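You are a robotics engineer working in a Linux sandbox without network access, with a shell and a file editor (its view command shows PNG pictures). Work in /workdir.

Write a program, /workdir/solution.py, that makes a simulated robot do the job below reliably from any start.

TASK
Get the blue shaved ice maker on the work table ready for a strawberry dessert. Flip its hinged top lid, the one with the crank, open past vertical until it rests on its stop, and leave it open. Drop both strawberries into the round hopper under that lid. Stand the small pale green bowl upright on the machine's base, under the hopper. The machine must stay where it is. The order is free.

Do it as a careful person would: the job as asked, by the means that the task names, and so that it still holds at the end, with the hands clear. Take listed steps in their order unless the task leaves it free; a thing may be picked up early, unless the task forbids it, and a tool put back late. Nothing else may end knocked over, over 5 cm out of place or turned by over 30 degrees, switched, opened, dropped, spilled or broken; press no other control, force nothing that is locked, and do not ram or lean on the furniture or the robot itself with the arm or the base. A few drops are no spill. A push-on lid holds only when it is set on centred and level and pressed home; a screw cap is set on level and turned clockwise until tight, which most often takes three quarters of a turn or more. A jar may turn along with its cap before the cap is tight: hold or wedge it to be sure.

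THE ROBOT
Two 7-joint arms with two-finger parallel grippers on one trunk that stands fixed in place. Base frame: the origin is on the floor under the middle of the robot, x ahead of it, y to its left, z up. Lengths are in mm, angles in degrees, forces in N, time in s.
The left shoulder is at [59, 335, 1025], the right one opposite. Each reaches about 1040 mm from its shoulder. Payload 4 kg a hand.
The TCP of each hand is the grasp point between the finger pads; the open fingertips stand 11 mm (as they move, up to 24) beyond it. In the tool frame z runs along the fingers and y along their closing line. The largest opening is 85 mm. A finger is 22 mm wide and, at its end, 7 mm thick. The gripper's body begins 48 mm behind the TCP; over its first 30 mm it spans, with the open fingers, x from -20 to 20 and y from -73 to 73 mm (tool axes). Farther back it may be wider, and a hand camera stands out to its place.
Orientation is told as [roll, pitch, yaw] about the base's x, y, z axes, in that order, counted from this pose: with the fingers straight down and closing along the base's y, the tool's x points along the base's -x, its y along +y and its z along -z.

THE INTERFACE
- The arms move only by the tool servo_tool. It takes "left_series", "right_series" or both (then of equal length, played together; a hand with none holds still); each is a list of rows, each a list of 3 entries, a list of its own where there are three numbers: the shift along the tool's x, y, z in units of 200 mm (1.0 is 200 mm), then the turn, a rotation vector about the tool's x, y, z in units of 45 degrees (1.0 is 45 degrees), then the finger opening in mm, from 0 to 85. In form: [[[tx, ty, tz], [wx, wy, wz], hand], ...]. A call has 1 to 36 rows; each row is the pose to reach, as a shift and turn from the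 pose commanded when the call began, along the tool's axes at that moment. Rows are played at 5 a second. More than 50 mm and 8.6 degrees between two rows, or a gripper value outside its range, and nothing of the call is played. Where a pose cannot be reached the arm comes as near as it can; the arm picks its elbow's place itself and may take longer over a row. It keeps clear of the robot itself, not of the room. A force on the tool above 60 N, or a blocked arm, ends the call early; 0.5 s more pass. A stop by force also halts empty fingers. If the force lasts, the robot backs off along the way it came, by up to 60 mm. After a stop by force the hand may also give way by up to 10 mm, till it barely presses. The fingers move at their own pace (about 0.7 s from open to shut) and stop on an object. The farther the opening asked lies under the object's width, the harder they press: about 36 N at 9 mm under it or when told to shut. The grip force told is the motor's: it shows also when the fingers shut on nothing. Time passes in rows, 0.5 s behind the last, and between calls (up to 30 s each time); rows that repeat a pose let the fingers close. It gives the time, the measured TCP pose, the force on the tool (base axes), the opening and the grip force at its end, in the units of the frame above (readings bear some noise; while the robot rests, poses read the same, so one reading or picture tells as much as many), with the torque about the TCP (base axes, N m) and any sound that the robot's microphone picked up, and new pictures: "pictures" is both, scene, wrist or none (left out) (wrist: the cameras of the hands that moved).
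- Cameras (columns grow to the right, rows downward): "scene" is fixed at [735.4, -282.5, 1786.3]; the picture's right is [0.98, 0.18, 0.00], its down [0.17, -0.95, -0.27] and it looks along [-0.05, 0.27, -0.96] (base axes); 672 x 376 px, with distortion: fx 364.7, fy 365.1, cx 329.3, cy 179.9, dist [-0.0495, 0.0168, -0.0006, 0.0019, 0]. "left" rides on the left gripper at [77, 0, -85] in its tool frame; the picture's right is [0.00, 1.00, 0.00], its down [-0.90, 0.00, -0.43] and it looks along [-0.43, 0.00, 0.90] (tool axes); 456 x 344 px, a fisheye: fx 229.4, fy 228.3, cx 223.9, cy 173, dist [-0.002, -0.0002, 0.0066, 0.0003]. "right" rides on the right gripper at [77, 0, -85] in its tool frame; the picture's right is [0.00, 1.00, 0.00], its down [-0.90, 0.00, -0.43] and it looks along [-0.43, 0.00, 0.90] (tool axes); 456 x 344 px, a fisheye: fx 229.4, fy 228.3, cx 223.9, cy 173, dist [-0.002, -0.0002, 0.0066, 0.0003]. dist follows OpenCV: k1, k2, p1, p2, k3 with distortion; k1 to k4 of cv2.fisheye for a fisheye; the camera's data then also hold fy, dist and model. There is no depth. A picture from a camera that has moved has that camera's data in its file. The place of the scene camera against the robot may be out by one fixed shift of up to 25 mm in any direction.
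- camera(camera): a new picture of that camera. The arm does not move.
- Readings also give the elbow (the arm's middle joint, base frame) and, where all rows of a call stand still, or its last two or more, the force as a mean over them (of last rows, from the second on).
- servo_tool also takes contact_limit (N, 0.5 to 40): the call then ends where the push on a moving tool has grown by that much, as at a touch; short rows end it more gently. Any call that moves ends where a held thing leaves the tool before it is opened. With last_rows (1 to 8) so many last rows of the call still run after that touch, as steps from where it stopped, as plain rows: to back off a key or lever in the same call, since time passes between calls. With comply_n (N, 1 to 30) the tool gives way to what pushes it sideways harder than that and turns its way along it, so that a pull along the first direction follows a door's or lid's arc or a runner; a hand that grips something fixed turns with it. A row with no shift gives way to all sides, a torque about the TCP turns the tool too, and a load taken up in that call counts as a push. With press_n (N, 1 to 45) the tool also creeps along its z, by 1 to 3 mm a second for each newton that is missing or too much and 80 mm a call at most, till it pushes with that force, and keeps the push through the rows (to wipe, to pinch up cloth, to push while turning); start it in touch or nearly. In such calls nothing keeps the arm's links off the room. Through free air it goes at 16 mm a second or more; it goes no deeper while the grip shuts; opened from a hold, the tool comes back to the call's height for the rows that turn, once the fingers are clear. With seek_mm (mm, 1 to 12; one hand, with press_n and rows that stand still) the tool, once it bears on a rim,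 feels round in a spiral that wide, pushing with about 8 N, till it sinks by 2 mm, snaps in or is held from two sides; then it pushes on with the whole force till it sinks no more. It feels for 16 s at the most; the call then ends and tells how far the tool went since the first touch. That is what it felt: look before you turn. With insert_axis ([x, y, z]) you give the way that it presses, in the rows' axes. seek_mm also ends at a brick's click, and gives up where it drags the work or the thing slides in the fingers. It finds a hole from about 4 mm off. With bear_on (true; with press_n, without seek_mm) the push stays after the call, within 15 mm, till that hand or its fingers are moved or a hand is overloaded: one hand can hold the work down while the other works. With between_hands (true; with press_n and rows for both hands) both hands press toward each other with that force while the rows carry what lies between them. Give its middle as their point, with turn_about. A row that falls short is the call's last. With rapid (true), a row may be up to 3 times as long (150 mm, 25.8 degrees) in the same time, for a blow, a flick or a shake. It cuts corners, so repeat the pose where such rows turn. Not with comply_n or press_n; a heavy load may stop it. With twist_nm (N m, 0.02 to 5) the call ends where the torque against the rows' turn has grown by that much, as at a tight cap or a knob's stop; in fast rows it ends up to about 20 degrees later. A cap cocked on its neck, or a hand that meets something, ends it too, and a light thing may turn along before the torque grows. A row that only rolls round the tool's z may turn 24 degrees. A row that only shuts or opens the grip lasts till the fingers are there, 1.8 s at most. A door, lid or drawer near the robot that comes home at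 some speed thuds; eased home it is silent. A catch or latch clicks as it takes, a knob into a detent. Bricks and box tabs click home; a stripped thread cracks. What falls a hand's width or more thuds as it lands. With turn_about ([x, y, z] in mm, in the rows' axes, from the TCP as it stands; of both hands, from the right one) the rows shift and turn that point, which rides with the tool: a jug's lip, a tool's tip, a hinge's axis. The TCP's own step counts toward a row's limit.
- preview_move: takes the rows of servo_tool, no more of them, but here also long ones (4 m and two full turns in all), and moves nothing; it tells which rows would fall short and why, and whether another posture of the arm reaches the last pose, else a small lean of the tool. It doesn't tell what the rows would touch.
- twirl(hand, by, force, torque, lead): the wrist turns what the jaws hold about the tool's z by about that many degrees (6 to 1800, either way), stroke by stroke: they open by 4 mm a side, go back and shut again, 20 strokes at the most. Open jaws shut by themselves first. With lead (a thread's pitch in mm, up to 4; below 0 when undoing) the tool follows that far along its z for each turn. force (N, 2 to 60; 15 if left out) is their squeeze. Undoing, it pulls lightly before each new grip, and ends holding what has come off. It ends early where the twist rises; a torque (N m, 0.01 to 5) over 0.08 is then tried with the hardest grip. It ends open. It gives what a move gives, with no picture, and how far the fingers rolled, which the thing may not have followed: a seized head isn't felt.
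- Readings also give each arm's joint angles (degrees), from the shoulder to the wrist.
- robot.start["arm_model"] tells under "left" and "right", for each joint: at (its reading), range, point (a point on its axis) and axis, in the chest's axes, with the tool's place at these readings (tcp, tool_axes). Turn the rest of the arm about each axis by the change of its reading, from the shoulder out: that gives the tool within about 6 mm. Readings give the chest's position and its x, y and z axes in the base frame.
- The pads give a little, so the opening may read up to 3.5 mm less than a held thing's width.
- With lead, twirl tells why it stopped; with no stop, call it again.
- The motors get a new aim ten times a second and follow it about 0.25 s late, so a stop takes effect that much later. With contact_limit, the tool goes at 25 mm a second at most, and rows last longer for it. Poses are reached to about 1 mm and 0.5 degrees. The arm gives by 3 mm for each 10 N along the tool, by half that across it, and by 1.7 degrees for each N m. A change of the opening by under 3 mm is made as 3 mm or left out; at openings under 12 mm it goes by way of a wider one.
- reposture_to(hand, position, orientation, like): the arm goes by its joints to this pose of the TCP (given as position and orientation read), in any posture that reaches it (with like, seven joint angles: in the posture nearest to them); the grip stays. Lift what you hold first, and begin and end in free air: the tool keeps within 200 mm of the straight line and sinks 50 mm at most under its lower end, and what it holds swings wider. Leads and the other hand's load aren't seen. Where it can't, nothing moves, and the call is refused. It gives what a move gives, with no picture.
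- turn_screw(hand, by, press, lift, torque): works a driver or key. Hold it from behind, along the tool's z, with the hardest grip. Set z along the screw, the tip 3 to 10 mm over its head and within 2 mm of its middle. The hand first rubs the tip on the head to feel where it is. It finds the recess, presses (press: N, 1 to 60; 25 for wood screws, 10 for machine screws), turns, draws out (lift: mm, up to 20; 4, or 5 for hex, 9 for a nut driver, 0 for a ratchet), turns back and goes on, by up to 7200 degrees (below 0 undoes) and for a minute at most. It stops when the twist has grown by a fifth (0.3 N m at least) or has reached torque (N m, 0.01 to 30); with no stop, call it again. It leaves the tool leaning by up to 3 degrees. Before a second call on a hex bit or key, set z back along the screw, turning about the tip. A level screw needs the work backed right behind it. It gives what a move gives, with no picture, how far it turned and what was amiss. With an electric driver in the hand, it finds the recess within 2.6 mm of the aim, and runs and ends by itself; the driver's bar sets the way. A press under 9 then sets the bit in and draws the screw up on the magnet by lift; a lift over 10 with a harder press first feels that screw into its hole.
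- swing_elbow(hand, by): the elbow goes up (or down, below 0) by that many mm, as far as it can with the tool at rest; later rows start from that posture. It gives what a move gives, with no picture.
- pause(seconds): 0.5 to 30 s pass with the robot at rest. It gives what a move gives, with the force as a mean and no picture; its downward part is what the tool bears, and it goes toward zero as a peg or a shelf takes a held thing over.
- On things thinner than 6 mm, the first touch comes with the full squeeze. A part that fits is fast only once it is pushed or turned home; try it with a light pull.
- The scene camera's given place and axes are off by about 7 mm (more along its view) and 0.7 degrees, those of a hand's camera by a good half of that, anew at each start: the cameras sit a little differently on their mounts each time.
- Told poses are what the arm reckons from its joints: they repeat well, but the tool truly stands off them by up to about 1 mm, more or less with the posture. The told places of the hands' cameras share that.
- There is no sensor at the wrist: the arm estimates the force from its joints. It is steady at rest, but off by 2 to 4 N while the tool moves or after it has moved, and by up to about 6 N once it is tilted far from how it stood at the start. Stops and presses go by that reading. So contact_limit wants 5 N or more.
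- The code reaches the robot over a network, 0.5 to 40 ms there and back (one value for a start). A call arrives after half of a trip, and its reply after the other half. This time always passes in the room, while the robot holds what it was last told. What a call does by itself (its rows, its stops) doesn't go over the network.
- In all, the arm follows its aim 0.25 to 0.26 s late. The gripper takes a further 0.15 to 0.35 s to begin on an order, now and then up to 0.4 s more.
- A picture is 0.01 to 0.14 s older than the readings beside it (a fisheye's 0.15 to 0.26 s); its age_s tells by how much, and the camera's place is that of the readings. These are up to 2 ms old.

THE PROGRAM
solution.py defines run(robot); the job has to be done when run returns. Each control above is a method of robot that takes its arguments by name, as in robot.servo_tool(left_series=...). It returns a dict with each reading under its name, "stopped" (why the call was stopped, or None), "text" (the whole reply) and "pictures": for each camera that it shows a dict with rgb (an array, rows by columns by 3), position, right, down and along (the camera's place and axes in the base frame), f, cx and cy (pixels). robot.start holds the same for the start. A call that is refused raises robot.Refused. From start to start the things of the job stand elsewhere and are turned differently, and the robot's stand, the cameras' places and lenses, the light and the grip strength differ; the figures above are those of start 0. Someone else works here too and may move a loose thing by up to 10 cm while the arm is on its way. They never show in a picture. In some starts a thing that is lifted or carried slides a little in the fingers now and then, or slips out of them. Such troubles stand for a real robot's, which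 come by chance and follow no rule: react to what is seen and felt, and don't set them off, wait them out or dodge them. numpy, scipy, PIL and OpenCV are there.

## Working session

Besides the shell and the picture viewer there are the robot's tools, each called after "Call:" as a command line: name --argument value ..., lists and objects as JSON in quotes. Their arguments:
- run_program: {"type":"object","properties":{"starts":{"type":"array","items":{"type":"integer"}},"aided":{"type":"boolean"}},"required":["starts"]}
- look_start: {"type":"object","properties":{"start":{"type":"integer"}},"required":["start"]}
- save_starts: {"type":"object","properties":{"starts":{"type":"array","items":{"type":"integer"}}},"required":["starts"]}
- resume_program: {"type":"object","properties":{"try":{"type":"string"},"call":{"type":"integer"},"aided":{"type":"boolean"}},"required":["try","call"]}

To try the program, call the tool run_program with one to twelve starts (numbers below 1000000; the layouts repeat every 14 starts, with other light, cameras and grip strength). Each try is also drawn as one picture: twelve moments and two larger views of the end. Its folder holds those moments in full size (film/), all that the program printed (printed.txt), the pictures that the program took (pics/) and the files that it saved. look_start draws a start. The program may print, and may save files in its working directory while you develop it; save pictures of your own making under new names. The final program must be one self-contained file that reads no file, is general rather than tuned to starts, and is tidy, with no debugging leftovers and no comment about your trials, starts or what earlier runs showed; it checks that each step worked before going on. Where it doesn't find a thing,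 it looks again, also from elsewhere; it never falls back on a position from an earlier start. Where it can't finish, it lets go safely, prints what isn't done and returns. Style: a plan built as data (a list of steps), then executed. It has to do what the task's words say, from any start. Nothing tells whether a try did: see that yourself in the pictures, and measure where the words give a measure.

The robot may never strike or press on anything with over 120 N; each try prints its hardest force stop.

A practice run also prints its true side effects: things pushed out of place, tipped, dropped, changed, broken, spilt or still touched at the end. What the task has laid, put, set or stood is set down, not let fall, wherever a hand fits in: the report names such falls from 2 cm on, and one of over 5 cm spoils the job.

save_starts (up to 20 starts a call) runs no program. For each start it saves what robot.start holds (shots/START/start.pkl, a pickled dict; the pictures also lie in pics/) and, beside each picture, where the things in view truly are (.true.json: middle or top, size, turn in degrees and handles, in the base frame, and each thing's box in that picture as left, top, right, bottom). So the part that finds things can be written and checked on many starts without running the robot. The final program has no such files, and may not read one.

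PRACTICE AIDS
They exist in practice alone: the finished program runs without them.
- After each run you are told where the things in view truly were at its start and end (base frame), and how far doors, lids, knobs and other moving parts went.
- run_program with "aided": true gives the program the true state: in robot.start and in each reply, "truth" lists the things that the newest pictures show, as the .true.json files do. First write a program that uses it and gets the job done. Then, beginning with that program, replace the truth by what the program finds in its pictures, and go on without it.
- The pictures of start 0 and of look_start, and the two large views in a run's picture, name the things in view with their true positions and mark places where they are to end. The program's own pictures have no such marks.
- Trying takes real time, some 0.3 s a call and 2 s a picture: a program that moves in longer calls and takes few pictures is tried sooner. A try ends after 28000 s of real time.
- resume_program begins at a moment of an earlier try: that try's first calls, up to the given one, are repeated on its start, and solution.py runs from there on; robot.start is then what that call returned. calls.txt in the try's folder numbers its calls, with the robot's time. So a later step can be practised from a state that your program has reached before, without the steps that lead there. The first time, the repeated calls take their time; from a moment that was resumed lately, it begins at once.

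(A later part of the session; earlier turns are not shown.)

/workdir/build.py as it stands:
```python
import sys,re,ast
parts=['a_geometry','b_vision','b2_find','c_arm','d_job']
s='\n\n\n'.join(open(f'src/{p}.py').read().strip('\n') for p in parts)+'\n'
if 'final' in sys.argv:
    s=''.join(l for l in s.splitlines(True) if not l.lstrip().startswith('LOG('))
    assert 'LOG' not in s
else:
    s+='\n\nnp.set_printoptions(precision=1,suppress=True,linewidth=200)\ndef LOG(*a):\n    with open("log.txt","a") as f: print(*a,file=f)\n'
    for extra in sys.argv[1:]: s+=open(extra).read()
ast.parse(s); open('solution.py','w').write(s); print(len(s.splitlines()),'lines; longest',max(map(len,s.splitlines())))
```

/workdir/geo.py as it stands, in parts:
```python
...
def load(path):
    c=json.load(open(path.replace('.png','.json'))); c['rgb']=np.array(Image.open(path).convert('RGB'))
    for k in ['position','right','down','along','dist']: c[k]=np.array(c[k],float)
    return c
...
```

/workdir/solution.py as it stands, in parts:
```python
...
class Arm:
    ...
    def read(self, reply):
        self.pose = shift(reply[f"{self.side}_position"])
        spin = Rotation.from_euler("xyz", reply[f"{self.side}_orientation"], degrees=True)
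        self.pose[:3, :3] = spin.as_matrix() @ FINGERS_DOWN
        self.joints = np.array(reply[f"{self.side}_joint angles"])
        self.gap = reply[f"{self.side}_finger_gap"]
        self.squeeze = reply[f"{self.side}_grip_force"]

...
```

```bash
cd /workdir && cat src/a_geometry.py src/c_arm.py
```

```text
"""Readies the shaved ice maker: lid open on its stop, both strawberries in the hopper, bowl underneath.

Lengths are in mm and angles in degrees. A pose is a 4 x 4 matrix in the robot's base frame.
The machine's own frame has its origin on the table under the hopper's axis, with y toward the
hinge, so that its open front and the lid's tab face -y. Things are described by signed distance
functions, which serve both to keep the hands clear and to measure the things by their outlines.
"""
import itertools
from collections import namedtuple
from functools import cache, partial

import cv2
import numpy as np
from scipy import ndimage
from scipy.spatial.transform import Rotation

X, Y, Z = np.eye(3)

TABLE_Z = 710.0
BASE_TOP = 12.0
DECK_TOP = 140.0
HOPPER_FLOOR = 143.0
HOPPER_TOP = 200.0
HOPPER_RADIUS = 43.0
HINGE = np.array([0.0, 58.0, 204.0])
LID_STOP = 95.0
TAB_UNDERSIDE = 203.0
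TAB_THICKNESS = 8.0
BERRY_RADIUS = 13.0
BERRY_WAIST = 11.5
BOWL_RADIUS = 48.5
BOWL_HEIGHT = 42.0
BOWL_FOOT = 20.0
BOWL_FLARE = 26.0


class Trouble(Exception):
    """An attempt at a step cannot go on."""


# ---------------------------------------------------------------- poses

def unit(vector):
    return vector / np.linalg.norm(vector, axis=-1, keepdims=True)


def shift(*offset):
    """The pose that moves by an offset, given as one vector or as three numbers."""
    result = np.eye(4)
    result[:3, 3] = np.ravel(offset)
    return result


def turn(axis, degrees, about=(0.0, 0.0, 0.0)):
    """The pose that turns about a unit axis through a point."""
    x, y, z = axis
    cross = np.array([[0.0, -z, y], [z, 0.0, -x], [-y, x, 0.0]])
    angle = np.radians(degrees)
    result = np.eye(4)
    result[:3, :3] += np.sin(angle) * cross + (1 - np.cos(angle)) * cross @ cross
    result[:3, 3] = about - result[:3, :3] @ about
    return result


def displace(offset, rotation_vector):
    """The pose that turns by a rotation vector and then moves by an offset."""
    result = shift(offset)
    result[:3, :3] = Rotation.from_rotvec(rotation_vector, degrees=True).as_matrix()
    return result


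def axes(origin, x, y, z):
    result = shift(origin)
    result[:3, :3] = np.transpose([x, y, z])
    return result


def inverse(pose):
    return np.linalg.inv(pose)


def carry(pose, points):
    """Points of a pose's own frame, as seen from outside."""
    return points @ pose[:3, :3].T + pose[:3, 3]


def difference(start, goal):
    """The offset and the rotation vector from one pose to another, in the first one's axes."""
    step = inverse(start) @ goal
    return step[:3, 3], Rotation.from_matrix(step[:3, :3]).as_rotvec(degrees=True)


def distance(a, b):
    return np.linalg.norm(a[:3, 3] - b[:3, 3])


def trace(start, goals, mm, degrees):
    """Poses along straight lines through the goals, at most so far apart."""
    poses = []
    for goal in goals:
        offset, spin = difference(start, goal)
        count = int(max(np.linalg.norm(offset) / mm, np.linalg.norm(spin) / degrees)) + 1
        poses += [start @ displace(offset * k / count, spin * k / count) for k in range(1, count + 1)]
        start = goal
    return poses


def pointing(heading, tilt):
    """A tool that leans from straight down by tilt toward a heading, with its camera on top."""
    return turn(Z, heading) @ turn(Y, -tilt) @ turn(X, 180)


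# ---------------------------------------------------------------- shapes

def corner_distance(*excesses):
    """Signed distance to a right-angled solid, from how far a point exceeds it along each axis."""
    outside = np.sqrt(sum(np.maximum(excess, 0) ** 2 for excess in excesses))
    return outside + np.minimum(np.maximum.reduce(excesses), 0)


def beyond(value, low, high):
    return np.maximum(low - value, value - high)


def block(points, xs, ys, zs, fillet=3.5):
    excesses = (beyond(points[..., k], *span) + fillet for k, span in enumerate((xs, ys, zs)))
    return corner_distance(*excesses) - fillet


def drum(points, radius, zs, fillet=1.5):
    radial = np.hypot(points[..., 0], points[..., 1])
    return corner_distance(radial - radius + fillet, beyond(points[..., 2], *zs) + fillet) - fillet


def body_shape(points):
    """The blue parts of the machine, in its own frame."""
    mirrored = np.stack([np.abs(points[..., 0]), points[..., 1], points[..., 2]], axis=-1)
    return np.minimum.reduce([
        block(points, (-80, 80), (-85, 85), (0, BASE_TOP), fillet=5.5),
        block(mirrored, (62.4, 78.4), (0, 70), (0, 130), fillet=4.5),
        block(points, (-78.3, 78.3), (-50, 75.5), (125, DECK_TOP), fillet=6),
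        drum(points, 47, (130, HOPPER_TOP)),
        block(points, (-20, 20), (48, 72.3), (130, HOPPER_TOP)),
    ])


def lid_swing(angle):
    return turn(-X, angle, about=HINGE)


def lid_shape(points):
    """The white lid and its tab while shut, in the machine's frame."""
    return np.minimum(drum(points, 47.4, (201, 218), fillet=7),
                      block(points, (-14.7, 14.7), (-66, -40), (TAB_UNDERSIDE, TAB_UNDERSIDE + TAB_THICKNESS), fillet=2))


def crank_shape(points):
    return np.minimum(block(points, (-9, 70), (-9, 9), (216, 234)),
                      drum(points - (60, 0, 0), 12, (232, 264)))


def bowl_shape(points):
    """The room that the bowl takes up, standing on the origin."""
    return drum(points, BOWL_RADIUS, (0, BOWL_HEIGHT))


def rim_shape(points):
    """The bowl's rim, as a wire."""
    return np.hypot(np.hypot(points[..., 0], points[..., 1]) - BOWL_RADIUS, points[..., 2] - BOWL_HEIGHT + 1)


def berry_shape(points):
    """The room that a strawberry takes up, lying on the origin."""
    return np.linalg.norm(points - BERRY_RADIUS * Z, axis=-1) - BERRY_RADIUS - 3


def ring(radius, z, count=24):
    around = np.linspace(0, 2 * np.pi, count, endpoint=False)
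    return np.c_[radius * np.cos(around), radius * np.sin(around), np.full(count, z)]


def fingertip(opening):
    """How far the fingertips stand beyond the TCP."""
    return np.interp(opening, (0, 28, 55, 85), (24.3, 23.3, 19.7, 11.3))


def hand_parts(opening):
    """The hand and wrist as convex parts, each a cloud of points in the tool's frame."""
    def cloud(*spans):
        ticks = [np.linspace(low, high, int(abs(high - low) / 14) + 2) for low, high in spans]
        return np.stack(np.meshgrid(*ticks), axis=-1).reshape(-1, 3)

    def link(start, end, half_width):
        return np.array([(x, y, z) for y, z in np.linspace(start, end, 6) for x in (-half_width, 0, half_width)])

    tip, face = fingertip(opening), opening / 2
    knuckle = [np.interp(opening, (0, 28, 85), values) for values in ((62, 66, 74), (-60, -67, -88))]
    heel = (face + 30, tip - 43)
    finger = [np.r_[cloud((-11, 11), (face, face + 7), (tip - 6, tip)),
                    cloud((-11, 11), (face, face + 13), (tip - 44, tip - 6))],
              np.r_[link((face + 13, tip - 39), heel, 15), link(heel, knuckle, 15), link(knuckle, (40, -88), 12),
                    link((face + 2, tip - 46), (12, -55), 19)]]
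    wrist = np.concatenate([ring(38 if z > -250 else 47, z, 12) for z in range(-100, -350, -30)])
    return finger + [part * (1, -1, 1) for part in finger] + [
        np.r_[cloud((-20, 20), (-28, 28), (-48, -48)), cloud((-20, 20), (-42, 42), (-72, -100))],
        cloud((-54, -54), (-16, 16), (-80, -118)),
        cloud((66, 100), (-18, 18), (-80, -114)),
        cloud((80, 80), (-48, 48), (-138, -170)),
        wrist,
    ]


@cache
def hand_points(opening):
    return np.unique(np.concatenate(hand_parts(opening)), axis=0)


# ---------------------------------------------------------------- arms

FINGERS_DOWN = np.diag([-1.0, 1.0, -1.0])
WRIST_LENGTH = 309.5
LONGEST_REACH = 724.0
BRISK, STEADY, GENTLE = (40, 7.5), (18, 4.5), (5, 2.5)
HOMES = [np.array([0.0, 18.0, 0.0, 118.0, 0.0, bend, 0.0]) for bend in (35.0, -40.0)]
DETOURS = list(itertools.product((0, -70, -160), (0, -80, 80), (0, 70, 200, 330)))
MARGIN = 15


class Chain:
    """The kinematics of one arm."""

    def __init__(self, start, side):
        model = start["arm_model"][side]
        chest = axes(start["chest position"], *start["chest axes"])
        self.zero = np.array(model["at"])
        self.limits = np.array(model["range"])
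        self.points = carry(chest, np.array(model["point"]))
        self.axes = unit(np.array(model["axis"]) @ chest[:3, :3].T)
        self.tool = chest @ axes(model["tcp"], *model["tool_axes"])
        self.shoulder = self.points[1]

    def forward(self, joints):
        """The tool's pose, and a point and the axis of each joint."""
        pose, points, directions = np.eye(4), [], []
        for point, axis, angle in zip(self.points, self.axes, joints - self.zero):
            points.append(carry(pose, point))
            directions.append(pose[:3, :3] @ axis)
            pose = pose @ turn(axis, angle, about=point)
        return pose @ self.tool, np.array(points), np.array(directions)

    def reaches(self, pose):
        wrist = carry(pose, -WRIST_LENGTH * Z)
        return 290 < np.linalg.norm(wrist - self.shoulder) < LONGEST_REACH

    def follow(self, joints, goals):
        """The joints after a glide through the goals, or None if it strains the arm or drops its elbow."""
        for goal in trace(self.forward(joints)[0], goals, 20, 5):
            before = joints
            for _ in range(3):
                pose, points, directions = self.forward(joints)
                error = np.r_[(goal[:3, 3] - pose[:3, 3]) / 300,
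                              Rotation.from_matrix(goal[:3, :3] @ pose[:3, :3].T).as_rotvec()]
                jacobian = np.r_[np.cross(directions, pose[:3, 3] - points).T / 300, directions.T]
                step = jacobian.T @ np.linalg.solve(jacobian @ jacobian.T + 2e-4 * np.eye(6), error)
                joints = joints + np.degrees(step)
            if (np.abs(error).max() > 0.01 or np.abs(joints - before).max() > 25
                    or beyond(joints, *self.limits.T).max() > -8 or abs(joints[2]) > 65
                    or points[3, 2] < TABLE_Z + 280):
                return None
        return joints


class Arm:
    """One arm: its readings, its moves and the planning of them among known obstacles."""

    def __init__(self, robot, side, world):
        self.robot, self.side, self.world = robot, side, world
        self.chain = Chain(robot.start, side)
        self.camera = Camera()
        self.opening = 85.0
        self.load = np.empty((0, 3))
        self.read(robot.start)
        self.aim = self.pose

    def read(self, reply):
        self.pose = shift(reply[f"{self.side}_position"])
        spin = Rotation.from_euler("xyz", reply[f"{self.side}_orientation"], degrees=True)
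        self.pose[:3, :3] = spin.as_matrix() @ FINGERS_DOWN
        self.joints = np.array(reply[f"{self.side}_joint angles"])
        self.gap = reply[f"{self.side}_finger_gap"]
        self.squeeze = reply[f"{self.side}_grip_force"]

    def play(self, poses, openings, touch=None):
        """Sends poses as rows. Returns why the arm stopped early, or None."""
        options = {} if touch is None else {"contact_limit": touch}
        for first in range(0, len(poses), 36):
            rows = []
            for pose, opening in zip(poses[first:first + 36], openings[first:]):
                offset, spin = difference(self.aim, pose)
                rows.append([(offset / 200).tolist(), (spin / 45).tolist(), float(opening)])
            reply = self.robot.servo_tool(**{f"{self.side}_series": rows}, **options)
            self.read(reply)
            self.aim, self.opening = poses[first + len(rows) - 1], rows[-1][2]
            if reply["stopped"] or distance(self.aim, self.pose) > 6:
                self.aim = self.pose
                return reply["stopped"] or "it fell short"
        offset, spin = difference(self.aim, self.pose)
        self.aim = self.aim @ displace(offset / 2, spin / 2)
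        return None

    def feel(self, *goals, pace=GENTLE, touch=None):
        """Glides straight through the goals. Returns why the arm stopped early, or None."""
        poses = trace(self.aim, goals, *pace) + [goals[-1]]
        return self.play(poses, [self.opening] * len(poses), touch)

    def glide(self, *goals, pace=BRISK, touch=None):
        stop = self.feel(*goals, pace=pace, touch=touch)
        if stop:
            raise Trouble(f"the {self.side} arm stopped: {stop}")

    def grip(self, opening, rows=1):
        """Moves the fingers to an opening over so many rows and lets them arrive."""
        openings = list(np.linspace(self.opening, opening, rows + 1)[1:]) + [opening] * 5
        self.play([self.aim] * len(openings), openings)

    def pinch(self, openings, force):
        """Tries one opening after another, each from well outside, until the grip has a force and keeps it."""
        for opening in openings:
            self.play([self.aim] * 7, [max(self.opening, opening + 5)] * 2 + [opening] * 5)
            LOG("  grip", round(opening, 2), self.gap, self.squeeze)
            if self.squeeze >= force:
                self.read(self.robot.pause(seconds=1))
                LOG("  kept", self.gap, self.squeeze)
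                if self.squeeze >= 0.6 * force:
                    return

    def look(self):
        self.read(self.robot.pause(seconds=0.5))
        picture = self.robot.camera(camera=self.side)["pictures"][self.side]
        return View(picture, self.camera, [carry(self.pose, part) for part in hand_parts(self.gap)])

    def room_at(self, pose):
        """How far the hand would be from the nearest obstacle. What it holds may come a little nearer."""
        return min(self.world.room(carry(pose, hand_points(self.opening))), self.world.room(carry(pose, self.load)) + 10)

    def clear_ways(self, start, goal, detours):
        """Ways to a goal with a detour at either end, the shortest first. Near a tight end the margin narrows."""
        ends = [(end, self.room_at(end) - 1) for end in (start, goal)]

        def is_clear(a, b):
            return all(self.room_at(pose) >= min(MARGIN, *(room + 0.08 * distance(pose, end) for end, room in ends))
                       for pose in trace(a, [b], 12, 5))

        @cache
        def leaves(end, detour):
            via = shift(detour) @ ends[end][0]
            return (not any(detour) or self.chain.reaches(via)) and is_clear(ends[end][0], via)

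        def length(pair):
            out, back = np.array(pair)
            return sum(map(np.linalg.norm, (out, back, goal[:3, 3] + back - start[:3, 3] - out)))

        for out, back in sorted(itertools.product(detours, detours), key=length):
            way = [shift(out) @ start, shift(back) @ goal, goal]
            if leaves(0, out) and leaves(1, back) and is_clear(*way[:2]):
                yield way

    def route(self, start, joints, goal, then, detours):
        """A clear way to a goal after which the arm can still do the glide 'then', or None."""
        ways = itertools.islice(self.clear_ways(start, goal, detours), 4)
        return next((way for way in ways if self.chain.follow(joints, [*way, *then]) is not None), None)

    def travel(self, goal, then=(), detours=DETOURS):
        """Goes to a goal, an empty hand by way of a home posture if need be. Returns False if there is no way."""
        if not all(map(self.chain.reaches, [goal, *then])):
            return False
        way = self.route(self.aim, self.joints, goal, then, detours)
        for home in HOMES:
            if way is None and not len(self.load):
                way = self.route(self.chain.forward(home)[0], home, goal, then, detours)
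                if way is not None:
                    LOG("via home", home[5])
                    self.go_home()
                    self.take_posture(home)
        if way is not None:
            self.glide(*way, pace=STEADY if len(self.load) else BRISK)
        return way is not None

    def take_posture(self, joints):
        if np.abs(self.joints - joints).max() < 3:
            return
        pose = self.chain.forward(joints)[0]
        orientation = Rotation.from_matrix(pose[:3, :3] @ FINGERS_DOWN).as_euler("xyz", degrees=True)
        reply = self.robot.reposture_to(hand=self.side, position=pose[:3, 3].tolist(),
                                        orientation=orientation.tolist(), like=joints.tolist())
        self.read(reply)
        self.aim = self.pose
        if reply["stopped"]:
            raise Trouble(f"the {self.side} arm stopped: {reply['stopped']}")

    def go_home(self):
        """Draws the wrist back to where the hand can swing freely, and takes the first home posture."""
        station = self.chain.forward(HOMES[0])[1][5]
        wrist = carry(self.aim, -WRIST_LENGTH * Z)
        if np.linalg.norm(station - wrist) > 20 and self.world.room(wrist[None]) < WRIST_LENGTH + 110:
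            way = next(self.clear_ways(self.aim, shift(station - wrist) @ self.aim, DETOURS), None)
            if way is None:
                raise Trouble(f"the {self.side} hand has no clear way back")
            self.feel(*way, pace=BRISK)
        self.take_posture(HOMES[0])
```

```bash
cd /workdir && cat src/b_vision.py src/b2_find.py; cat src/x_fault.py; ls runs
```

```text
# ---------------------------------------------------------------- pictures

CAMERA_ON_TOOL = shift(77, 0, -85) @ turn(Y, -25.5) @ turn(Z, 90)

Camera = namedtuple("Camera", "mount cast", defaults=(np.eye(4), None))
Outline = namedtuple("Outline", "shape centre radius eye rays pixel")
Fit = namedtuple("Fit", "values support share")


def camera_pose(eye, target, up):
    """The tool pose that puts the hand's camera at eye, looking at target."""
    along = unit(np.subtract(target, eye, dtype=float))
    right = unit(np.cross(along, up))
    return axes(eye, right, np.cross(along, right), along) @ inverse(CAMERA_ON_TOOL)


class View:
    """A picture with its camera model and the colours that matter for the job.

    The camera tells how it sits off its mount and how green it draws white things. As long as
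    that cast is unknown, the picture's own white things stand in for it.
    """

    def __init__(self, picture, camera=Camera(), hand=()):
        self.pose = axes(*(picture[key] for key in ("position", "right", "down", "along"))) @ camera.mount
        self.eye = self.pose[:3, 3]
        self.focal = np.array([picture["f"], picture["fy"]])
        self.middle = np.array([picture["cx"], picture["cy"]])
        self.distortion = np.array(picture["dist"], float)
        self.lens = cv2.fisheye if picture["model"] == "fisheye" else cv2
        self.pixel = 1 / picture["f"]
        self.image = cv2.GaussianBlur(np.asarray(picture["rgb"], np.float32), (0, 0), 0.8)
        self.free = self.unobstructed(hand)

        r, g, b = self.image.transpose(2, 0, 1) + 4
        cold, verdant, light = np.log(b / r), np.log(g / np.sqrt(r * b)), self.image.max(axis=2)
        neutral = (np.abs(cold) < 0.15) & (np.abs(verdant) < 0.07) & (np.abs(light - 190) < 55)
        self.cast = np.median(np.r_[verdant[neutral], 0.0]) if camera.cast is None else camera.cast
        verdant -= self.cast
        colours = {
            "blue": (cold > 0.33) & (verdant > 0.065) & (light > 35),
            "green": (np.abs(cold - 0.1) < 0.23) & (verdant > np.maximum(0.06, 0.025 + 0.35 * cold)) & (light > 45),
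            "white": (np.abs(cold) < 0.3) & (np.abs(verdant) < 0.065) & (light > 110),
            "red": (r > 1.7 * np.maximum(g, b)) & (g - b < 0.25 * (r - b)) & (light > 25),
        }
        self.colours = {name: ndimage.binary_opening(mask, np.ones((3, 3))) for name, mask in colours.items()}

    def unobstructed(self, hand):
        """Where the picture shows the room, and neither the hand nor its own border."""
        free = np.zeros(self.image.shape[:2], np.uint8)
        free[4:-4, 4:-4] = 1
        if self.lens is cv2.fisheye:
            free &= cv2.circle(np.zeros_like(free), tuple(self.middle.astype(int).tolist()), 245, 1, -1)
        for part in hand:
            ahead = part[unit(part - self.eye) @ self.pose[:3, 2] > 0.3]
            if len(ahead) > 2 and np.linalg.norm(ahead - self.eye, axis=1).min() > 45:
                hull = cv2.convexHull(self.project(ahead).astype(np.int32))
                cv2.fillConvexPoly(free, hull, 0)
                cv2.polylines(free, [hull], True, 0, 9)
        return free > 0

    def project(self, points):
        local = carry(inverse(self.pose), np.reshape(points, (1, -1, 3)))
        flat = self.lens.projectPoints(local, np.zeros(3), np.zeros(3), np.eye(3), self.distortion)[0]
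        return flat.reshape(-1, 2) * self.focal + self.middle

    def rays(self, pixels):
        flat = (np.reshape(pixels, (-1, 1, 2)) - self.middle) / self.focal
        flat = self.lens.undistortPoints(flat, np.eye(3), self.distortion).reshape(-1, 2)
        return unit(np.c_[flat, np.ones(len(flat))] @ self.pose[:3, :3].T)

    def down_to(self, rays, z):
        """Where rays come down to a height."""
        return self.eye + rays * (z - self.eye[2]) / np.minimum(rays[..., 2:], -1e-3)

    def sample(self, mask, points):
        """What a mask holds where the points appear."""
        ahead = (points - self.eye) @ self.pose[:3, 2] > 1
        return ahead & ndimage.map_coordinates(mask, self.project(points).T[::-1], order=0)

    def shows(self, point):
        return self.sample(self.free, point[None])[0]

    def patches(self, colour, smallest):
        """The rays through each connected patch of a colour, the largest patch first."""
        labels, _ = ndimage.label(self.colours[colour])
        patches = [np.transpose(where[::-1]) for where in ndimage.value_indices(labels, ignore_value=0).values()]
        return [self.rays(patch) for patch in sorted(patches, key=len, reverse=True) if len(patch) >= smallest]

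    def outline(self, colour, shape, pose, centre, radius, covered_by=()):
        """Rays through the edges of a colour around where a shape is thought to be, save where others cover it."""
        mask = ndimage.binary_fill_holes(self.colours[colour])
        edge = mask & ~ndimage.binary_erosion(mask) & self.free
        for cover in covered_by:
            edge &= ~ndimage.binary_dilation(self.colours[cover], iterations=4)
        rows, columns = np.nonzero(edge)
        pixels, rays = np.c_[columns, rows].astype(float), np.empty((0, 3))
        if len(pixels):
            rays, target = self.rays(pixels), carry(pose, np.array(centre, float)) - self.eye
            pixels = pixels[(np.linalg.norm(np.cross(rays, target), axis=1) < radius) & (rays @ target > 0)]
            pixels = pixels[::len(pixels) // 350 + 1]
        rays = self.rays(self.sharpen(pixels, mask)) if len(pixels) else rays[:0]
        return Outline(shape, np.array(centre, float), radius, self.eye, rays, self.pixel)

    def sharpen(self, pixels, mask):
        """Moves edge pixels across their edge to where the colour changes fastest."""
        def sample(image, where):
            where = where.astype(np.float32)
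            return cv2.remap(image, where[..., 0], where[..., 1], cv2.INTER_LINEAR, borderMode=cv2.BORDER_REPLICATE)

        slope = np.dstack(np.gradient(cv2.GaussianBlur(mask.astype(np.float32), (0, 0), 2))[::-1])
        outward = -unit(sample(slope, pixels[None])[0] + 1e-9)
        steps = np.arange(-3.5, 4.1, 0.5)
        profile = sample(self.image, pixels[:, None] + steps[:, None] * outward[:, None])
        change = np.linalg.norm(profile[:, 2:] - profile[:, :-2], axis=2)
        weight = np.maximum(change - 0.7 * change.max(axis=1, keepdims=True), 0) + 1e-9
        return pixels + outward * (weight @ steps[1:-1] / weight.sum(axis=1))[:, None]


def graze(outline, into):
    """How far along each ray of an outline it comes nearest to its shape; 'into' leads to the shape's frame."""
    eye, rays = carry(into, outline.eye), outline.rays @ into[:3, :3].T
    depths = rays @ (outline.centre - eye)
    for count, span in ((41, 1), (11, 0.05), (11, 0.01)):
        steps = np.linspace(-span, span, count) * outline.radius
        tried = depths[:, None] + steps
        depths = depths + steps[outline.shape(eye + tried[..., None] * rays[:, None]).argmin(axis=1)]
    return np.maximum(depths, 20)


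def fit_outlines(outlines, frames, spread, start=None, slack=(24, 16, 10, 6, 4, 3, 2, 2, 2)):
    """Finds the values for which the outlines' rays just graze their shapes.

    frames(values) gives for each outline the pose that leads from its rays into its shape's frame.
    The values are expected within spread of zero. Edges farther off than the slack, which narrows
    from round to round and is given in pixels, are ignored. The result also tells how many edge
    points support the fit, and what share of all they are.
    """
    spread = np.array(spread, float)
    values = np.zeros(len(spread)) if start is None else np.array(start, float)
    for width in slack:
        depths = [graze(outline, into) for outline, into in zip(outlines, frames(values))]

        def misses(trial):
            return np.concatenate([
                outline.shape(carry(into, outline.eye + depth[:, None] * outline.rays)) / (depth * outline.pixel)
                for outline, into, depth in zip(outlines, frames(trial), depths)])

        miss = misses(values)
        jacobian = np.transpose([(misses(values + 0.02 * step) - miss) / 0.02 for step in np.eye(len(values))])
        weighted = jacobian.T * np.maximum(1 - (miss / width) ** 2, 0) ** 2 / (4 + width)
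        values = values - np.linalg.solve(weighted @ jacobian + np.diag(spread ** -2),
                                          weighted @ miss + values * spread ** -2)
    support = int((np.abs(miss) < 1.2).sum())
    return Fit(values, support, support / max(len(miss), 1))




# ---------------------------------------------------------------- finding things

Machine = namedtuple("Machine", "pose lid")
FIXED = 0.01
SEARCHING = (30, 20, 14, 10, 6, 4, 3, 2)


def machine_shape(machine, points):
    """Signed distance from points of the base frame to the whole machine."""
    local = carry(inverse(machine.pose), points)
    top = carry(lid_swing(-machine.lid), local)
    return np.minimum.reduce([body_shape(local), lid_shape(top), crank_shape(top)])


def fit_machine(views, guess, place, yaw, lid=FIXED, mount=(FIXED, FIXED), **options):
    """Refines a guess of the machine, given how far off its place, yaw and lid may be.

    Also returns how the views' camera sits off its mount, expected within so many mm and degrees.
    """
    def unpack(values):
        return (Machine(guess.pose @ shift(*values[:2], 0) @ turn(Z, values[2]), guess.lid + values[3]),
                displace(values[4:7], values[7:]))

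    def frames(values):
        machine, offset = unpack(values)
        parts = inverse(machine.pose), inverse(machine.pose @ lid_swing(machine.lid))
        return [part @ view.pose @ offset @ inverse(view.pose) for view in views for part in parts]

    outlines = [outline for view in views for outline in (
        view.outline("blue", body_shape, guess.pose, (0, 0, 105), 170, covered_by=("white", "green")),
        view.outline("white", lid_shape, guess.pose @ lid_swing(guess.lid), (0, -8, 210), 80))]
    fit = fit_outlines(outlines, frames, np.repeat((place, yaw, lid, *mount), (2, 1, 1, 3, 3)), **options)
    return (*unpack(fit.values), fit)


def find_machine(view):
    """The machine, as far as one picture from above tells, or None."""
    def refine(guesses):
        fits = [fit_machine([view], guess, 40, 25, mount=(8, FIXED), slack=SEARCHING) for guess in guesses]
        return sorted(fits, key=lambda result: -result[2].support)

    for rays in view.patches("blue", 400)[:2]:
        middle, _ = cv2.minEnclosingCircle(view.down_to(rays, TABLE_Z + 80)[:, :2].astype(np.float32))
        rough = refine(Machine(shift(*middle, TABLE_Z) @ turn(Z, yaw), 0.0) for yaw in range(0, 360, 30))
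        machine, _, fit = refine(result[0] for result in rough[:4])[0]
        if fit.support > 100 and fit.share > 0.4:
            return machine
    return None


def measure_lid(view, machine):
    """The machine with its lid as a picture from above shows it, or None."""
    fits = [fit_machine([view], machine._replace(lid=angle), 2, 0.5, lid=15) for angle in np.linspace(0, LID_STOP, 6)]
    machine, _, fit = max(fits, key=lambda result: result[2].support)
    LOG("lid", round(machine.lid, 1), fit.values[:3], round(fit.share, 2), [f[2].support for f in fits])
    return machine if fit.support > 60 else None


def half_widths(rays):
    """The lesser and the greater half-width of a patch, in radians."""
    return 2 * np.sqrt(np.abs(np.linalg.eigvalsh(np.cov(rays.T))[1:]))


def resting_level(view, ray, machine, height, levels):
    """The level of the machine, or else the table, that bears a thing seen along a ray at a height above it."""
    for level in levels:
        if abs(machine_shape(machine, view.down_to(ray, TABLE_Z + level + height) - height * Z)) < 2:
            return TABLE_Z + level
    return TABLE_Z


def find_berries(view, machine):
    """The strawberries that lie in the open, each as the pose of the spot under it."""
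    found = []
    for rays in view.patches("red", 20):
        ray = unit(rays.mean(axis=0))
        level = resting_level(view, ray, machine, BERRY_RADIUS, (DECK_TOP, BASE_TOP))
        middle = view.down_to(ray, level + BERRY_RADIUS)
        narrow, wide = half_widths(rays) * np.linalg.norm(middle - view.eye)
        in_sight = machine_shape(machine, np.linspace(view.eye, middle, 150)).min() > 3
        if narrow > max(9, 0.65 * wide) and wide < 20 and in_sight:
            found.append(shift(middle - BERRY_RADIUS * Z))
    return found


def count_in_hopper(view, machine):
    """How many berry-sized discs it takes to cover the red in the hopper."""
    x, y = np.mgrid[-44:45:2, -44:45:2].reshape(2, -1)
    floor = np.c_[x, y, np.full(len(x), HOPPER_FLOOR + BERRY_RADIUS)][np.hypot(x, y) < HOPPER_RADIUS]
    red = floor[view.sample(view.colours["red"], carry(machine.pose, floor))]
    per_berry = len(floor) * (BERRY_RADIUS / HOPPER_RADIUS) ** 2
    count = 0
    while len(red):
        apart = np.linalg.norm(red[:, None] - red, axis=2)
        cover = (apart < BERRY_RADIUS).sum(axis=1)
        LOG("cover", round(cover.max() / per_berry, 2))
        if cover.max() < 0.3 * per_berry:
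            break
        red, count = red[apart[cover.argmax()] > BERRY_RADIUS + 5], count + 1
    return count


def fit_bowl(view, guess, pivot, place, height, tilt):
    """Refines a guess of the bowl by its rim, given how far off a point of it and its tilt may be.

    Returns the bowl's pose and how many edge points support it, or 0 if the colours speak against it.
    """
    def unpack(values):
        return guess @ shift(pivot) @ displace(values[:3], (*values[3:], 0)) @ shift(-pivot)

    def greenness(share_of_radius):
        points = carry(bowl, ring(share_of_radius * BOWL_RADIUS, BOWL_HEIGHT, 72))
        shown = view.sample(view.free, points)
        return view.sample(view.colours["green"], points)[shown].sum() / max(shown.sum(), 24)

    outline = view.outline("green", rim_shape, guess, (0, 0, BOWL_HEIGHT), 75)
    fit = fit_outlines([outline], lambda values: [inverse(unpack(values))], (place, place, height, tilt, tilt),
                       slack=(45, *SEARCHING, 2, 2))
    bowl = unpack(fit.values)
    is_bowl = min(greenness(0.5), greenness(0.88)) > 0.7 and greenness(1.12) < 0.3
    return bowl, fit.support if is_bowl else 0


def find_bowls(view, machine):
    """The poses of the green things that have the bowl's rim, upright or else leaning."""
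    found, rim = [], BOWL_HEIGHT * Z
    for rays in view.patches("green", 200):
        ray = unit(rays.mean(axis=0))
        level = resting_level(view, ray, machine, BOWL_HEIGHT, (BASE_TOP,))
        middle = view.down_to(ray, level + BOWL_HEIGHT)
        narrow, wide = half_widths(rays) * np.linalg.norm(middle - view.eye)
        if ray[2] < -0.35 and narrow > 14 and 32 < wide < 62:
            upright, support = fit_bowl(view, shift(middle - rim), rim, 20, FIXED, FIXED)
            leaning, rival = fit_bowl(view, shift(view.down_to(ray, TABLE_Z + BOWL_HEIGHT + 6) - rim), rim, 20, 3, 12)
            if max(support, rival) > 45:
                found.append(upright if support > 0.65 * rival else leaning)
    return found

import random
_play = Arm.play
FAULTS = {}
def play(self, poses, openings, touch=None):
    if len(self.load) and self.world.machine is not None:
        kind = 'berry' if len(self.load) < 20 else 'bowl'
        if FAULTS.get(kind):
            test = FAULTS[kind][0]
            for k, p in enumerate(poses):
                c = carry(inverse(self.world.machine.pose) @ p, self.load.mean(axis=0))
                if test(c) and openings[k] == self.opening and distance(p, self.aim) > 3:
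                    FAULTS[kind].pop(0)
                    o = self.opening
                    _play(self, poses[:k + 1], openings[:k + 1])
                    _play(self, [self.aim] * 8, [o + 22] * 4 + [o] * 4)
                    LOG('FAULT', kind, c)
                    return 'the held thing left the tool'
    return _play(self, poses, openings, touch)
Arm.play = play
_run = run
def run(robot):
    rng = random.Random(int(robot.start['left_position'][0] * 10))
    h = rng.uniform(60, 200); r = rng.uniform(60, 100); y = rng.uniform(-130, -75)
    FAULTS['berry'] = [lambda c: c[2] > h, lambda c: np.hypot(*c[:2]) < r]
    FAULTS['bowl'] = [lambda c: c[2] > 40, lambda c: c[1] > y and abs(c[0]) < 20]
    _run(robot)
002_start1
003_start3
004_start3
005_start0
006_start1
006_start10
006_start4
006_start7
007_start4
008_start1
009_start100
009_start101
009_start102
009_start103
009_start104
009_start105
009_start106
010_start102
011_start107
011_start108
011_start109
011_start110
011_start111
011_start112
011_start113
011_start116
012_start111
013_start111
014_start111
015_start102
015_start103
015_start106
015_start109
015_start113
015_start116
016_start116
017_start102
017_start106
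017_start109
017_start111
017_start116
018_start111
019_start111
020_start120
020_start121
020_start122
020_start123
020_start124
020_start125
020_start126
020_start127
021_start120
021_start121
021_start122
021_start123
021_start125
```

```bash
cd /workdir && python build.py final && awk 'length>120{print FILENAME": "FNR": "length}' solution.py; python -m pyflakes solution.py 2>&1 | head; python - <<'E'
import ast,re,collections
s=open('/workdir/solution.py').read()
t=ast.parse(s)
names=collections.Counter(re.findall(r'[A-Za-z_][A-Za-z_0-9]*',s))
defs=set()
for n in ast.walk(t):
    if isinstance(n,(ast.FunctionDef,ast.ClassDef)): defs.add(n.name)
    if isinstance(n,ast.Name) and isinstance(n.ctx,ast.Store): defs.add(n.id)
    if isinstance(n,ast.arg): defs.add(n.arg)
print([d for d in defs if names[d]==1])
# unused locals
for f in ast.walk(t):
    if isinstance(f,ast.FunctionDef):
        st={n.id for n in ast.walk(f) if isinstance(n,ast.Name) and isinstance(n.ctx,ast.Store)}|{a.arg for a in f.args.args}
        ld={n.id for n in ast.walk(f) if isinstance(n,ast.Name) and isinstance(n.ctx,ast.Load)}
        u=st-ld-{'_','self'}
        if u: print(f.name,u)
E
python - <<'E'
import json,glob
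for d in sorted(glob.glob('/workdir/shots/*'),key=lambda p:int(p.split('/')[-1])):
    f=glob.glob(d+'/pics/*scene*.true.json')+glob.glob(d+'/*scene*.true.json')
    j=json.load(open(f[0]))
    items=j if isinstance(j,list) else j.get('things',j)
    print(d.split('/')[-1],[(i.get('name','')[:12],[round(v) for v in (i.get('middle') or i.get('top'))]) for i in items][:7])
E
```

```text
1106 lines; longest 122
solution.py: 154: 121
solution.py: 636: 121
solution.py: 911: 122
python3.13: No module named pyflakes
['run']Traceback (most recent call last):
  File "<stdin>", line 6, in <module>
TypeError: 'NoneType' object is not iterable
```

```bash
cd /workdir && sed -n '154p;636p;911p' solution.py; ls shots/3 shots/3/pics; cat shots/3/pics/*scene*.true.json | head -c 1800
```

```text
                      block(points, (-14.7, 14.7), (-66, -40), (TAB_UNDERSIDE, TAB_UNDERSIDE + TAB_THICKNESS), fillet=2))
        return min(self.world.room(carry(pose, hand_points(self.opening))), self.world.room(carry(pose, self.load)) + 10)
            swept = np.concatenate([carry(shift(0, 0, 6) @ pose, hand) for pose in way + [shift(0, 0, kind.lift) @ tool]])
shots/3:
pics
start.pkl

shots/3/pics:
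000_left.json
000_left.png
000_left.true.json
000_right.json
000_right.png
000_right.true.json
000_scene.json
000_scene.png
000_scene.true.json
{"time_s": 0.0, "things": [{"name": "ice hopper lid", "centre": [780.0, -3.0, 920.0], "handles": [[780.0, -58.0, 917.0]], "moves": "turns", "axis": [-1.0, 0.0, 0.0], "pivot": [780.0, 58.0, 914.0], "now": -0.0, "shut_open": [0.0, 95.0], "box": [356, 142, 415, 189]}, {"name": "strawberry", "centre": [766.0, 169.0, 725.0], "size": [28.0, 28.0, 30.0], "yaw": 142.0, "tilt": 0, "foot_top_z": [710.0, 740.0], "box": [302, 163, 313, 173]}, {"name": "strawberry", "centre": [683.0, 141.0, 725.0], "size": [28.0, 28.0, 30.0], "yaw": 91.0, "tilt": 0, "foot_top_z": [710.0, 740.0], "box": [291, 197, 303, 208]}, {"name": "small side bowl", "centre": [757.0, -188.0, 731.0], "size": [97.0, 97.0, 42.0], "yaw": 117.0, "tilt": 0, "foot_top_z": [710.0, 752.0], "box": [423, 228, 469, 272]}, {"name": "shaved ice stand", "top": [780.0, -20.0, 722.0], "size": [116.0, 116.0], "yaw": 0.0}]}
```

```bash
cd /workdir && python - <<'E'
import json,glob
for d in sorted(glob.glob('/workdir/shots/*'),key=lambda p:int(p.split('/')[-1])):
    j=json.load(open(d+'/pics/000_scene.true.json'))
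    print(d.split('/')[-1],[(i['name'][:5],[round(v) for v in (i.get('centre') or i.get('top'))]) for i in j['things']], j['things'][-1].get('yaw'))
E
```

```text
0 [('ice h', [880, -53, 920]), ('straw', [825, 81, 725]), ('ice h', [880, -50, 853]), ('straw', [739, 207, 725]), ('small', [920, -320, 731]), ('shave', [880, -70, 722])] 0.0
1 [('ice h', [830, -103, 920]), ('straw', [902, 63, 725]), ('straw', [941, 381, 725]), ('small', [812, -340, 731]), ('shave', [830, -120, 722])] 0.0
2 [('ice h', [830, -103, 920]), ('straw', [806, 104, 725]), ('ice h', [830, -100, 853]), ('straw', [908, 413, 725]), ('small', [844, -285, 731]), ('shave', [830, -120, 722])] 0.0
3 [('ice h', [780, -3, 920]), ('straw', [766, 169, 725]), ('straw', [683, 141, 725]), ('small', [757, -188, 731]), ('shave', [780, -20, 722])] 0.0
4 [('ice h', [880, -53, 920]), ('straw', [811, 72, 725]), ('ice h', [880, -50, 853]), ('straw', [931, 107, 725]), ('small', [844, -310, 731]), ('shave', [880, -70, 722])] 0.0
5 [('ice h', [830, -53, 920]), ('straw', [692, 121, 725]), ('ice h', [830, -50, 853]), ('straw', [879, 195, 725]), ('small', [744, -435, 731]), ('shave', [830, -70, 722])] 0.0
6 [('ice h', [830, -53, 920]), ('straw', [664, 168, 725]), ('ice h', [830, -50, 853]), ('straw', [878, 209, 725]), ('small', [840, -333, 731]), ('shave', [830, -70, 722])] 0.0
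7 [('ice h', [780, -3, 920]), ('straw', [658, 20, 725]), ('straw', [786, 174, 725]), ('small', [671, -275, 731]), ('shave', [780, -20, 722])] 0.0
8 [('ice h', [830, -103, 920]), ('straw', [693, 19, 725]), ('straw', [680, 301, 725]), ('small', [873, -271, 731]), ('shave', [830, -120, 722])] 0.0
9 [('ice h', [830, -53, 920]), ('straw', [764, 71, 725]), ('straw', [832, 384, 725]), ('small', [843, -286, 731]), ('shave', [830, -70, 722])] 0.0
10 [('ice h', [880, -103, 920]), ('straw', [845, 282, 725]), ('ice h', [880, -100, 853]), ('straw', [941, 114, 725]), ('small', [837, -536, 731]), ('shave', [880, -120, 722])] 0.0
11 [('ice h', [830, -53, 920]), ('straw', [734, 152, 725]), ('ice h', [830, -50, 853]), ('straw', [807, 220, 725]), ('small', [829, -392, 731]), ('shave', [830, -70, 722])] 0.0
12 [('ice h', [830, -53, 920]), ('straw', [830, 198, 725]), ('ice h', [830, -50, 853]), ('straw', [841, 377, 725]), ('small', [743, -372, 731]), ('shave', [830, -70, 722])] 0.0
13 [('ice h', [830, -53, 920]), ('straw', [796, 280, 725]), ('ice h', [830, -50, 853]), ('straw', [766, 355, 725]), ('small', [828, -428, 731]), ('shave', [830, -70, 722])] 0.0
14 [('ice h', [880, -53, 920]), ('straw', [825, 81, 725]), ('ice h', [880, -50, 853]), ('straw', [739, 207, 725]), ('small', [920, -320, 731]), ('shave', [880, -70, 722])] 0.0
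15 [('ice h', [830, -103, 920]), ('straw', [902, 63, 725]), ('ice h', [830, -100, 853]), ('straw', [941, 381, 725]), ('small', [812, -340, 731]), ('shave', [830, -120, 722])] 0.0
16 [('ice h', [830, -103, 920]), ('straw', [806, 104, 725]), ('straw', [908, 413, 725]), ('small', [844, -285, 731]), ('shave', [830, -120, 722])] 0.0
17 [('ice h', [780, -3, 920]), ('straw', [766, 169, 725]), ('straw', [683, 141, 725]), ('small', [757, -188, 731]), ('shave', [780, -20, 722])] 0.0
18 [('ice h', [880, -53, 920]), ('straw', [811, 72, 725]), ('ice h', [880, -50, 853]), ('straw', [931, 107, 725]), ('small', [844, -310, 731]), ('shave', [880, -70, 722])] 0.0
19 [('ice h', [830, -53, 920]), ('straw', [692, 121, 725]), ('ice h', [830, -50, 853]), ('straw', [879, 195, 725]), ('small', [744, -435, 731]), ('shave', [830, -70, 722])] 0.0
```

```bash
cd /workdir && cat mock.py mc.py
```

```text
import pickle,sys,time,numpy as np
src='\n'.join(open(f'src/{p}.py').read() for p in ['a_geometry','b_vision','b2_find','c_arm','d_job'])
exec(src)
np.set_printoptions(precision=1,suppress=True,linewidth=200)
LOGS=[]
def LOG(*a): LOGS.append(' '.join(map(str,a)))
START=pickle.load(open('shots/4/start.pkl','rb'))
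class Robot:
    class Refused(Exception): pass
    def __init__(s):
        s.start=START; s.ch={k:Chain(START,k) for k in ('left','right')}
        s.J={k:np.array(START[k+'_joint angles']) for k in s.ch}; s.P={k:s.ch[k].forward(s.J[k])[0] for k in s.ch}
        s.open={k:85. for k in s.ch}; s.width=0; s.rows=0; s.hook=None; s.start=dict(START,**s.reply())
    def reply(s):
        d={'stopped':None}
        for k in s.ch:
            d[k+'_position']=s.P[k][:3,3]; d[k+'_orientation']=Rotation.from_matrix(s.P[k][:3,:3]@FINGERS_DOWN).as_euler('xyz',degrees=True)
            d[k+'_joint angles']=s.J[k]; d[k+'_finger_gap']=max(s.open[k],s.width); d[k+'_grip_force']=20 if s.open[k]<s.width else 0
        return d
    def pause(s,seconds): return s.reply()
    def track(s,k,goal):
        ch=s.ch[k]; j=s.J[k]
        for g in trace(s.P[k],[goal],20,5):
            for _ in range(3):
                pose,points,dirs=ch.forward(j)
                e=np.r_[(g[:3,3]-pose[:3,3])/300,Rotation.from_matrix(g[:3,:3]@pose[:3,:3].T).as_rotvec()]
                Jm=np.r_[np.cross(dirs,pose[:3,3]-points).T/300,dirs.T]; j=j+np.degrees(Jm.T@np.linalg.solve(Jm@Jm.T+2e-4*np.eye(6),e))
        if np.abs(e).max()>.012 or beyond(j,*ch.limits.T).max()>0: LOG('STRAIN',k,j.round(),np.abs(e).max().round(3))
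        s.J[k]=j; s.P[k]=goal
    def servo_tool(s,left_series=None,right_series=None,contact_limit=None):
        k='left' if left_series else 'right'; P0=s.P[k]
        for t,w,o in left_series or right_series:
            g=P0@displace(np.array(t)*200,np.array(w)*45)
            if np.abs(g-s.P[k]).max()>1e-6: s.track(k,g); s.hook and s.hook(k,g,o)
            s.open[k]=o; s.rows+=1
        return s.reply()
    def reposture_to(s,hand,position,orientation,like):
        s.J[hand]=np.array(like); s.P[hand]=s.ch[hand].forward(s.J[hand])[0]; return s.reply()
def setup(mxy,lid=95,yaw=0):
    r=Robot(); j=Job(r); LOGS.clear()
    for a in j.arms: a.go_home(); a.look=lambda:None
    j.world.machine=Machine(shift(*mxy,TABLE_Z)@turn(Z,yaw),lid); j.calibrated=True
    j.search=lambda arms,attempt:[None]
    return r,j
def fake(j,thing,others=()):
    def sight(view,kind,near): j.world.obstacles=list(others); return thing
    j.world.sight=sight
def fit_bowl(view,guess,*a): return guess@displace((1.5,0,1),(1.5,.5,0)),100
def measure_lid(view,m): return m
def count_in_hopper(v,m): return 2
def find_bowls(v,m): return [m.pose@shift(BOWL_PLACE)]
def bowl(mxy,pose,yaw=0):
    r,j=setup(mxy,yaw=yaw); r.width=5; fake(j,pose)
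    try: j.place_bowl(0); ok=j.bowl_is_placed(); j.inspect_top(); j.bowl_is_placed(); j.let_go(); return 'ok' if ok else 'nocheck'
    except Trouble as t: return str(t)
def berry(mxy,pose,others=(),yaw=0):
    r,j=setup(mxy,yaw=yaw); r.width=25; fake(j,pose,others)
    try: j.drop_berry(0); j.inspect_top(); j.let_go(); return 'ok'
    except Trouble as t: return str(t)
from mock import *
import mock,sys,collections
what=sys.argv[1]; N=int(sys.argv[2]); rng=np.random.default_rng(int(sys.argv[3]) if len(sys.argv)>3 else 0)
res=collections.Counter(); t0=time.time()
for k in range(N):
    mxy=np.array([rng.choice([780,830,880]),rng.choice([0,-50,-100])])+rng.normal(0,1,2); M=Machine(shift(*mxy,710),95)
    while True:
        p=np.r_[mxy+((rng.uniform(-165,120),rng.uniform(-540,-60)) if what=='bowl' else (rng.uniform(-190,150),rng.uniform(-150,600))),710]
        if machine_shape(M,np.array([p+(0,0,8),p+(0,0,40)])).min()>(55 if what=='bowl' else 25) and p[1]<520: break
    t=time.time(); r=bowl(mxy,shift(p)) if what=='bowl' else berry(mxy,shift(p))
    res[r]+=1
    for l in LOGS:
        if 'placing' in l or 'drop' in l or 'via' in l: res[l]+=1
    if r!='ok' or any('STRAIN' in l for l in LOGS) or time.time()-t>15: print(mxy.round(),(p[:2]-mxy).round(),r,[l for l in LOGS if 'STRAIN' in l][:1],round(time.time()-t))
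print(dict(res),round(time.time()-t0))
```

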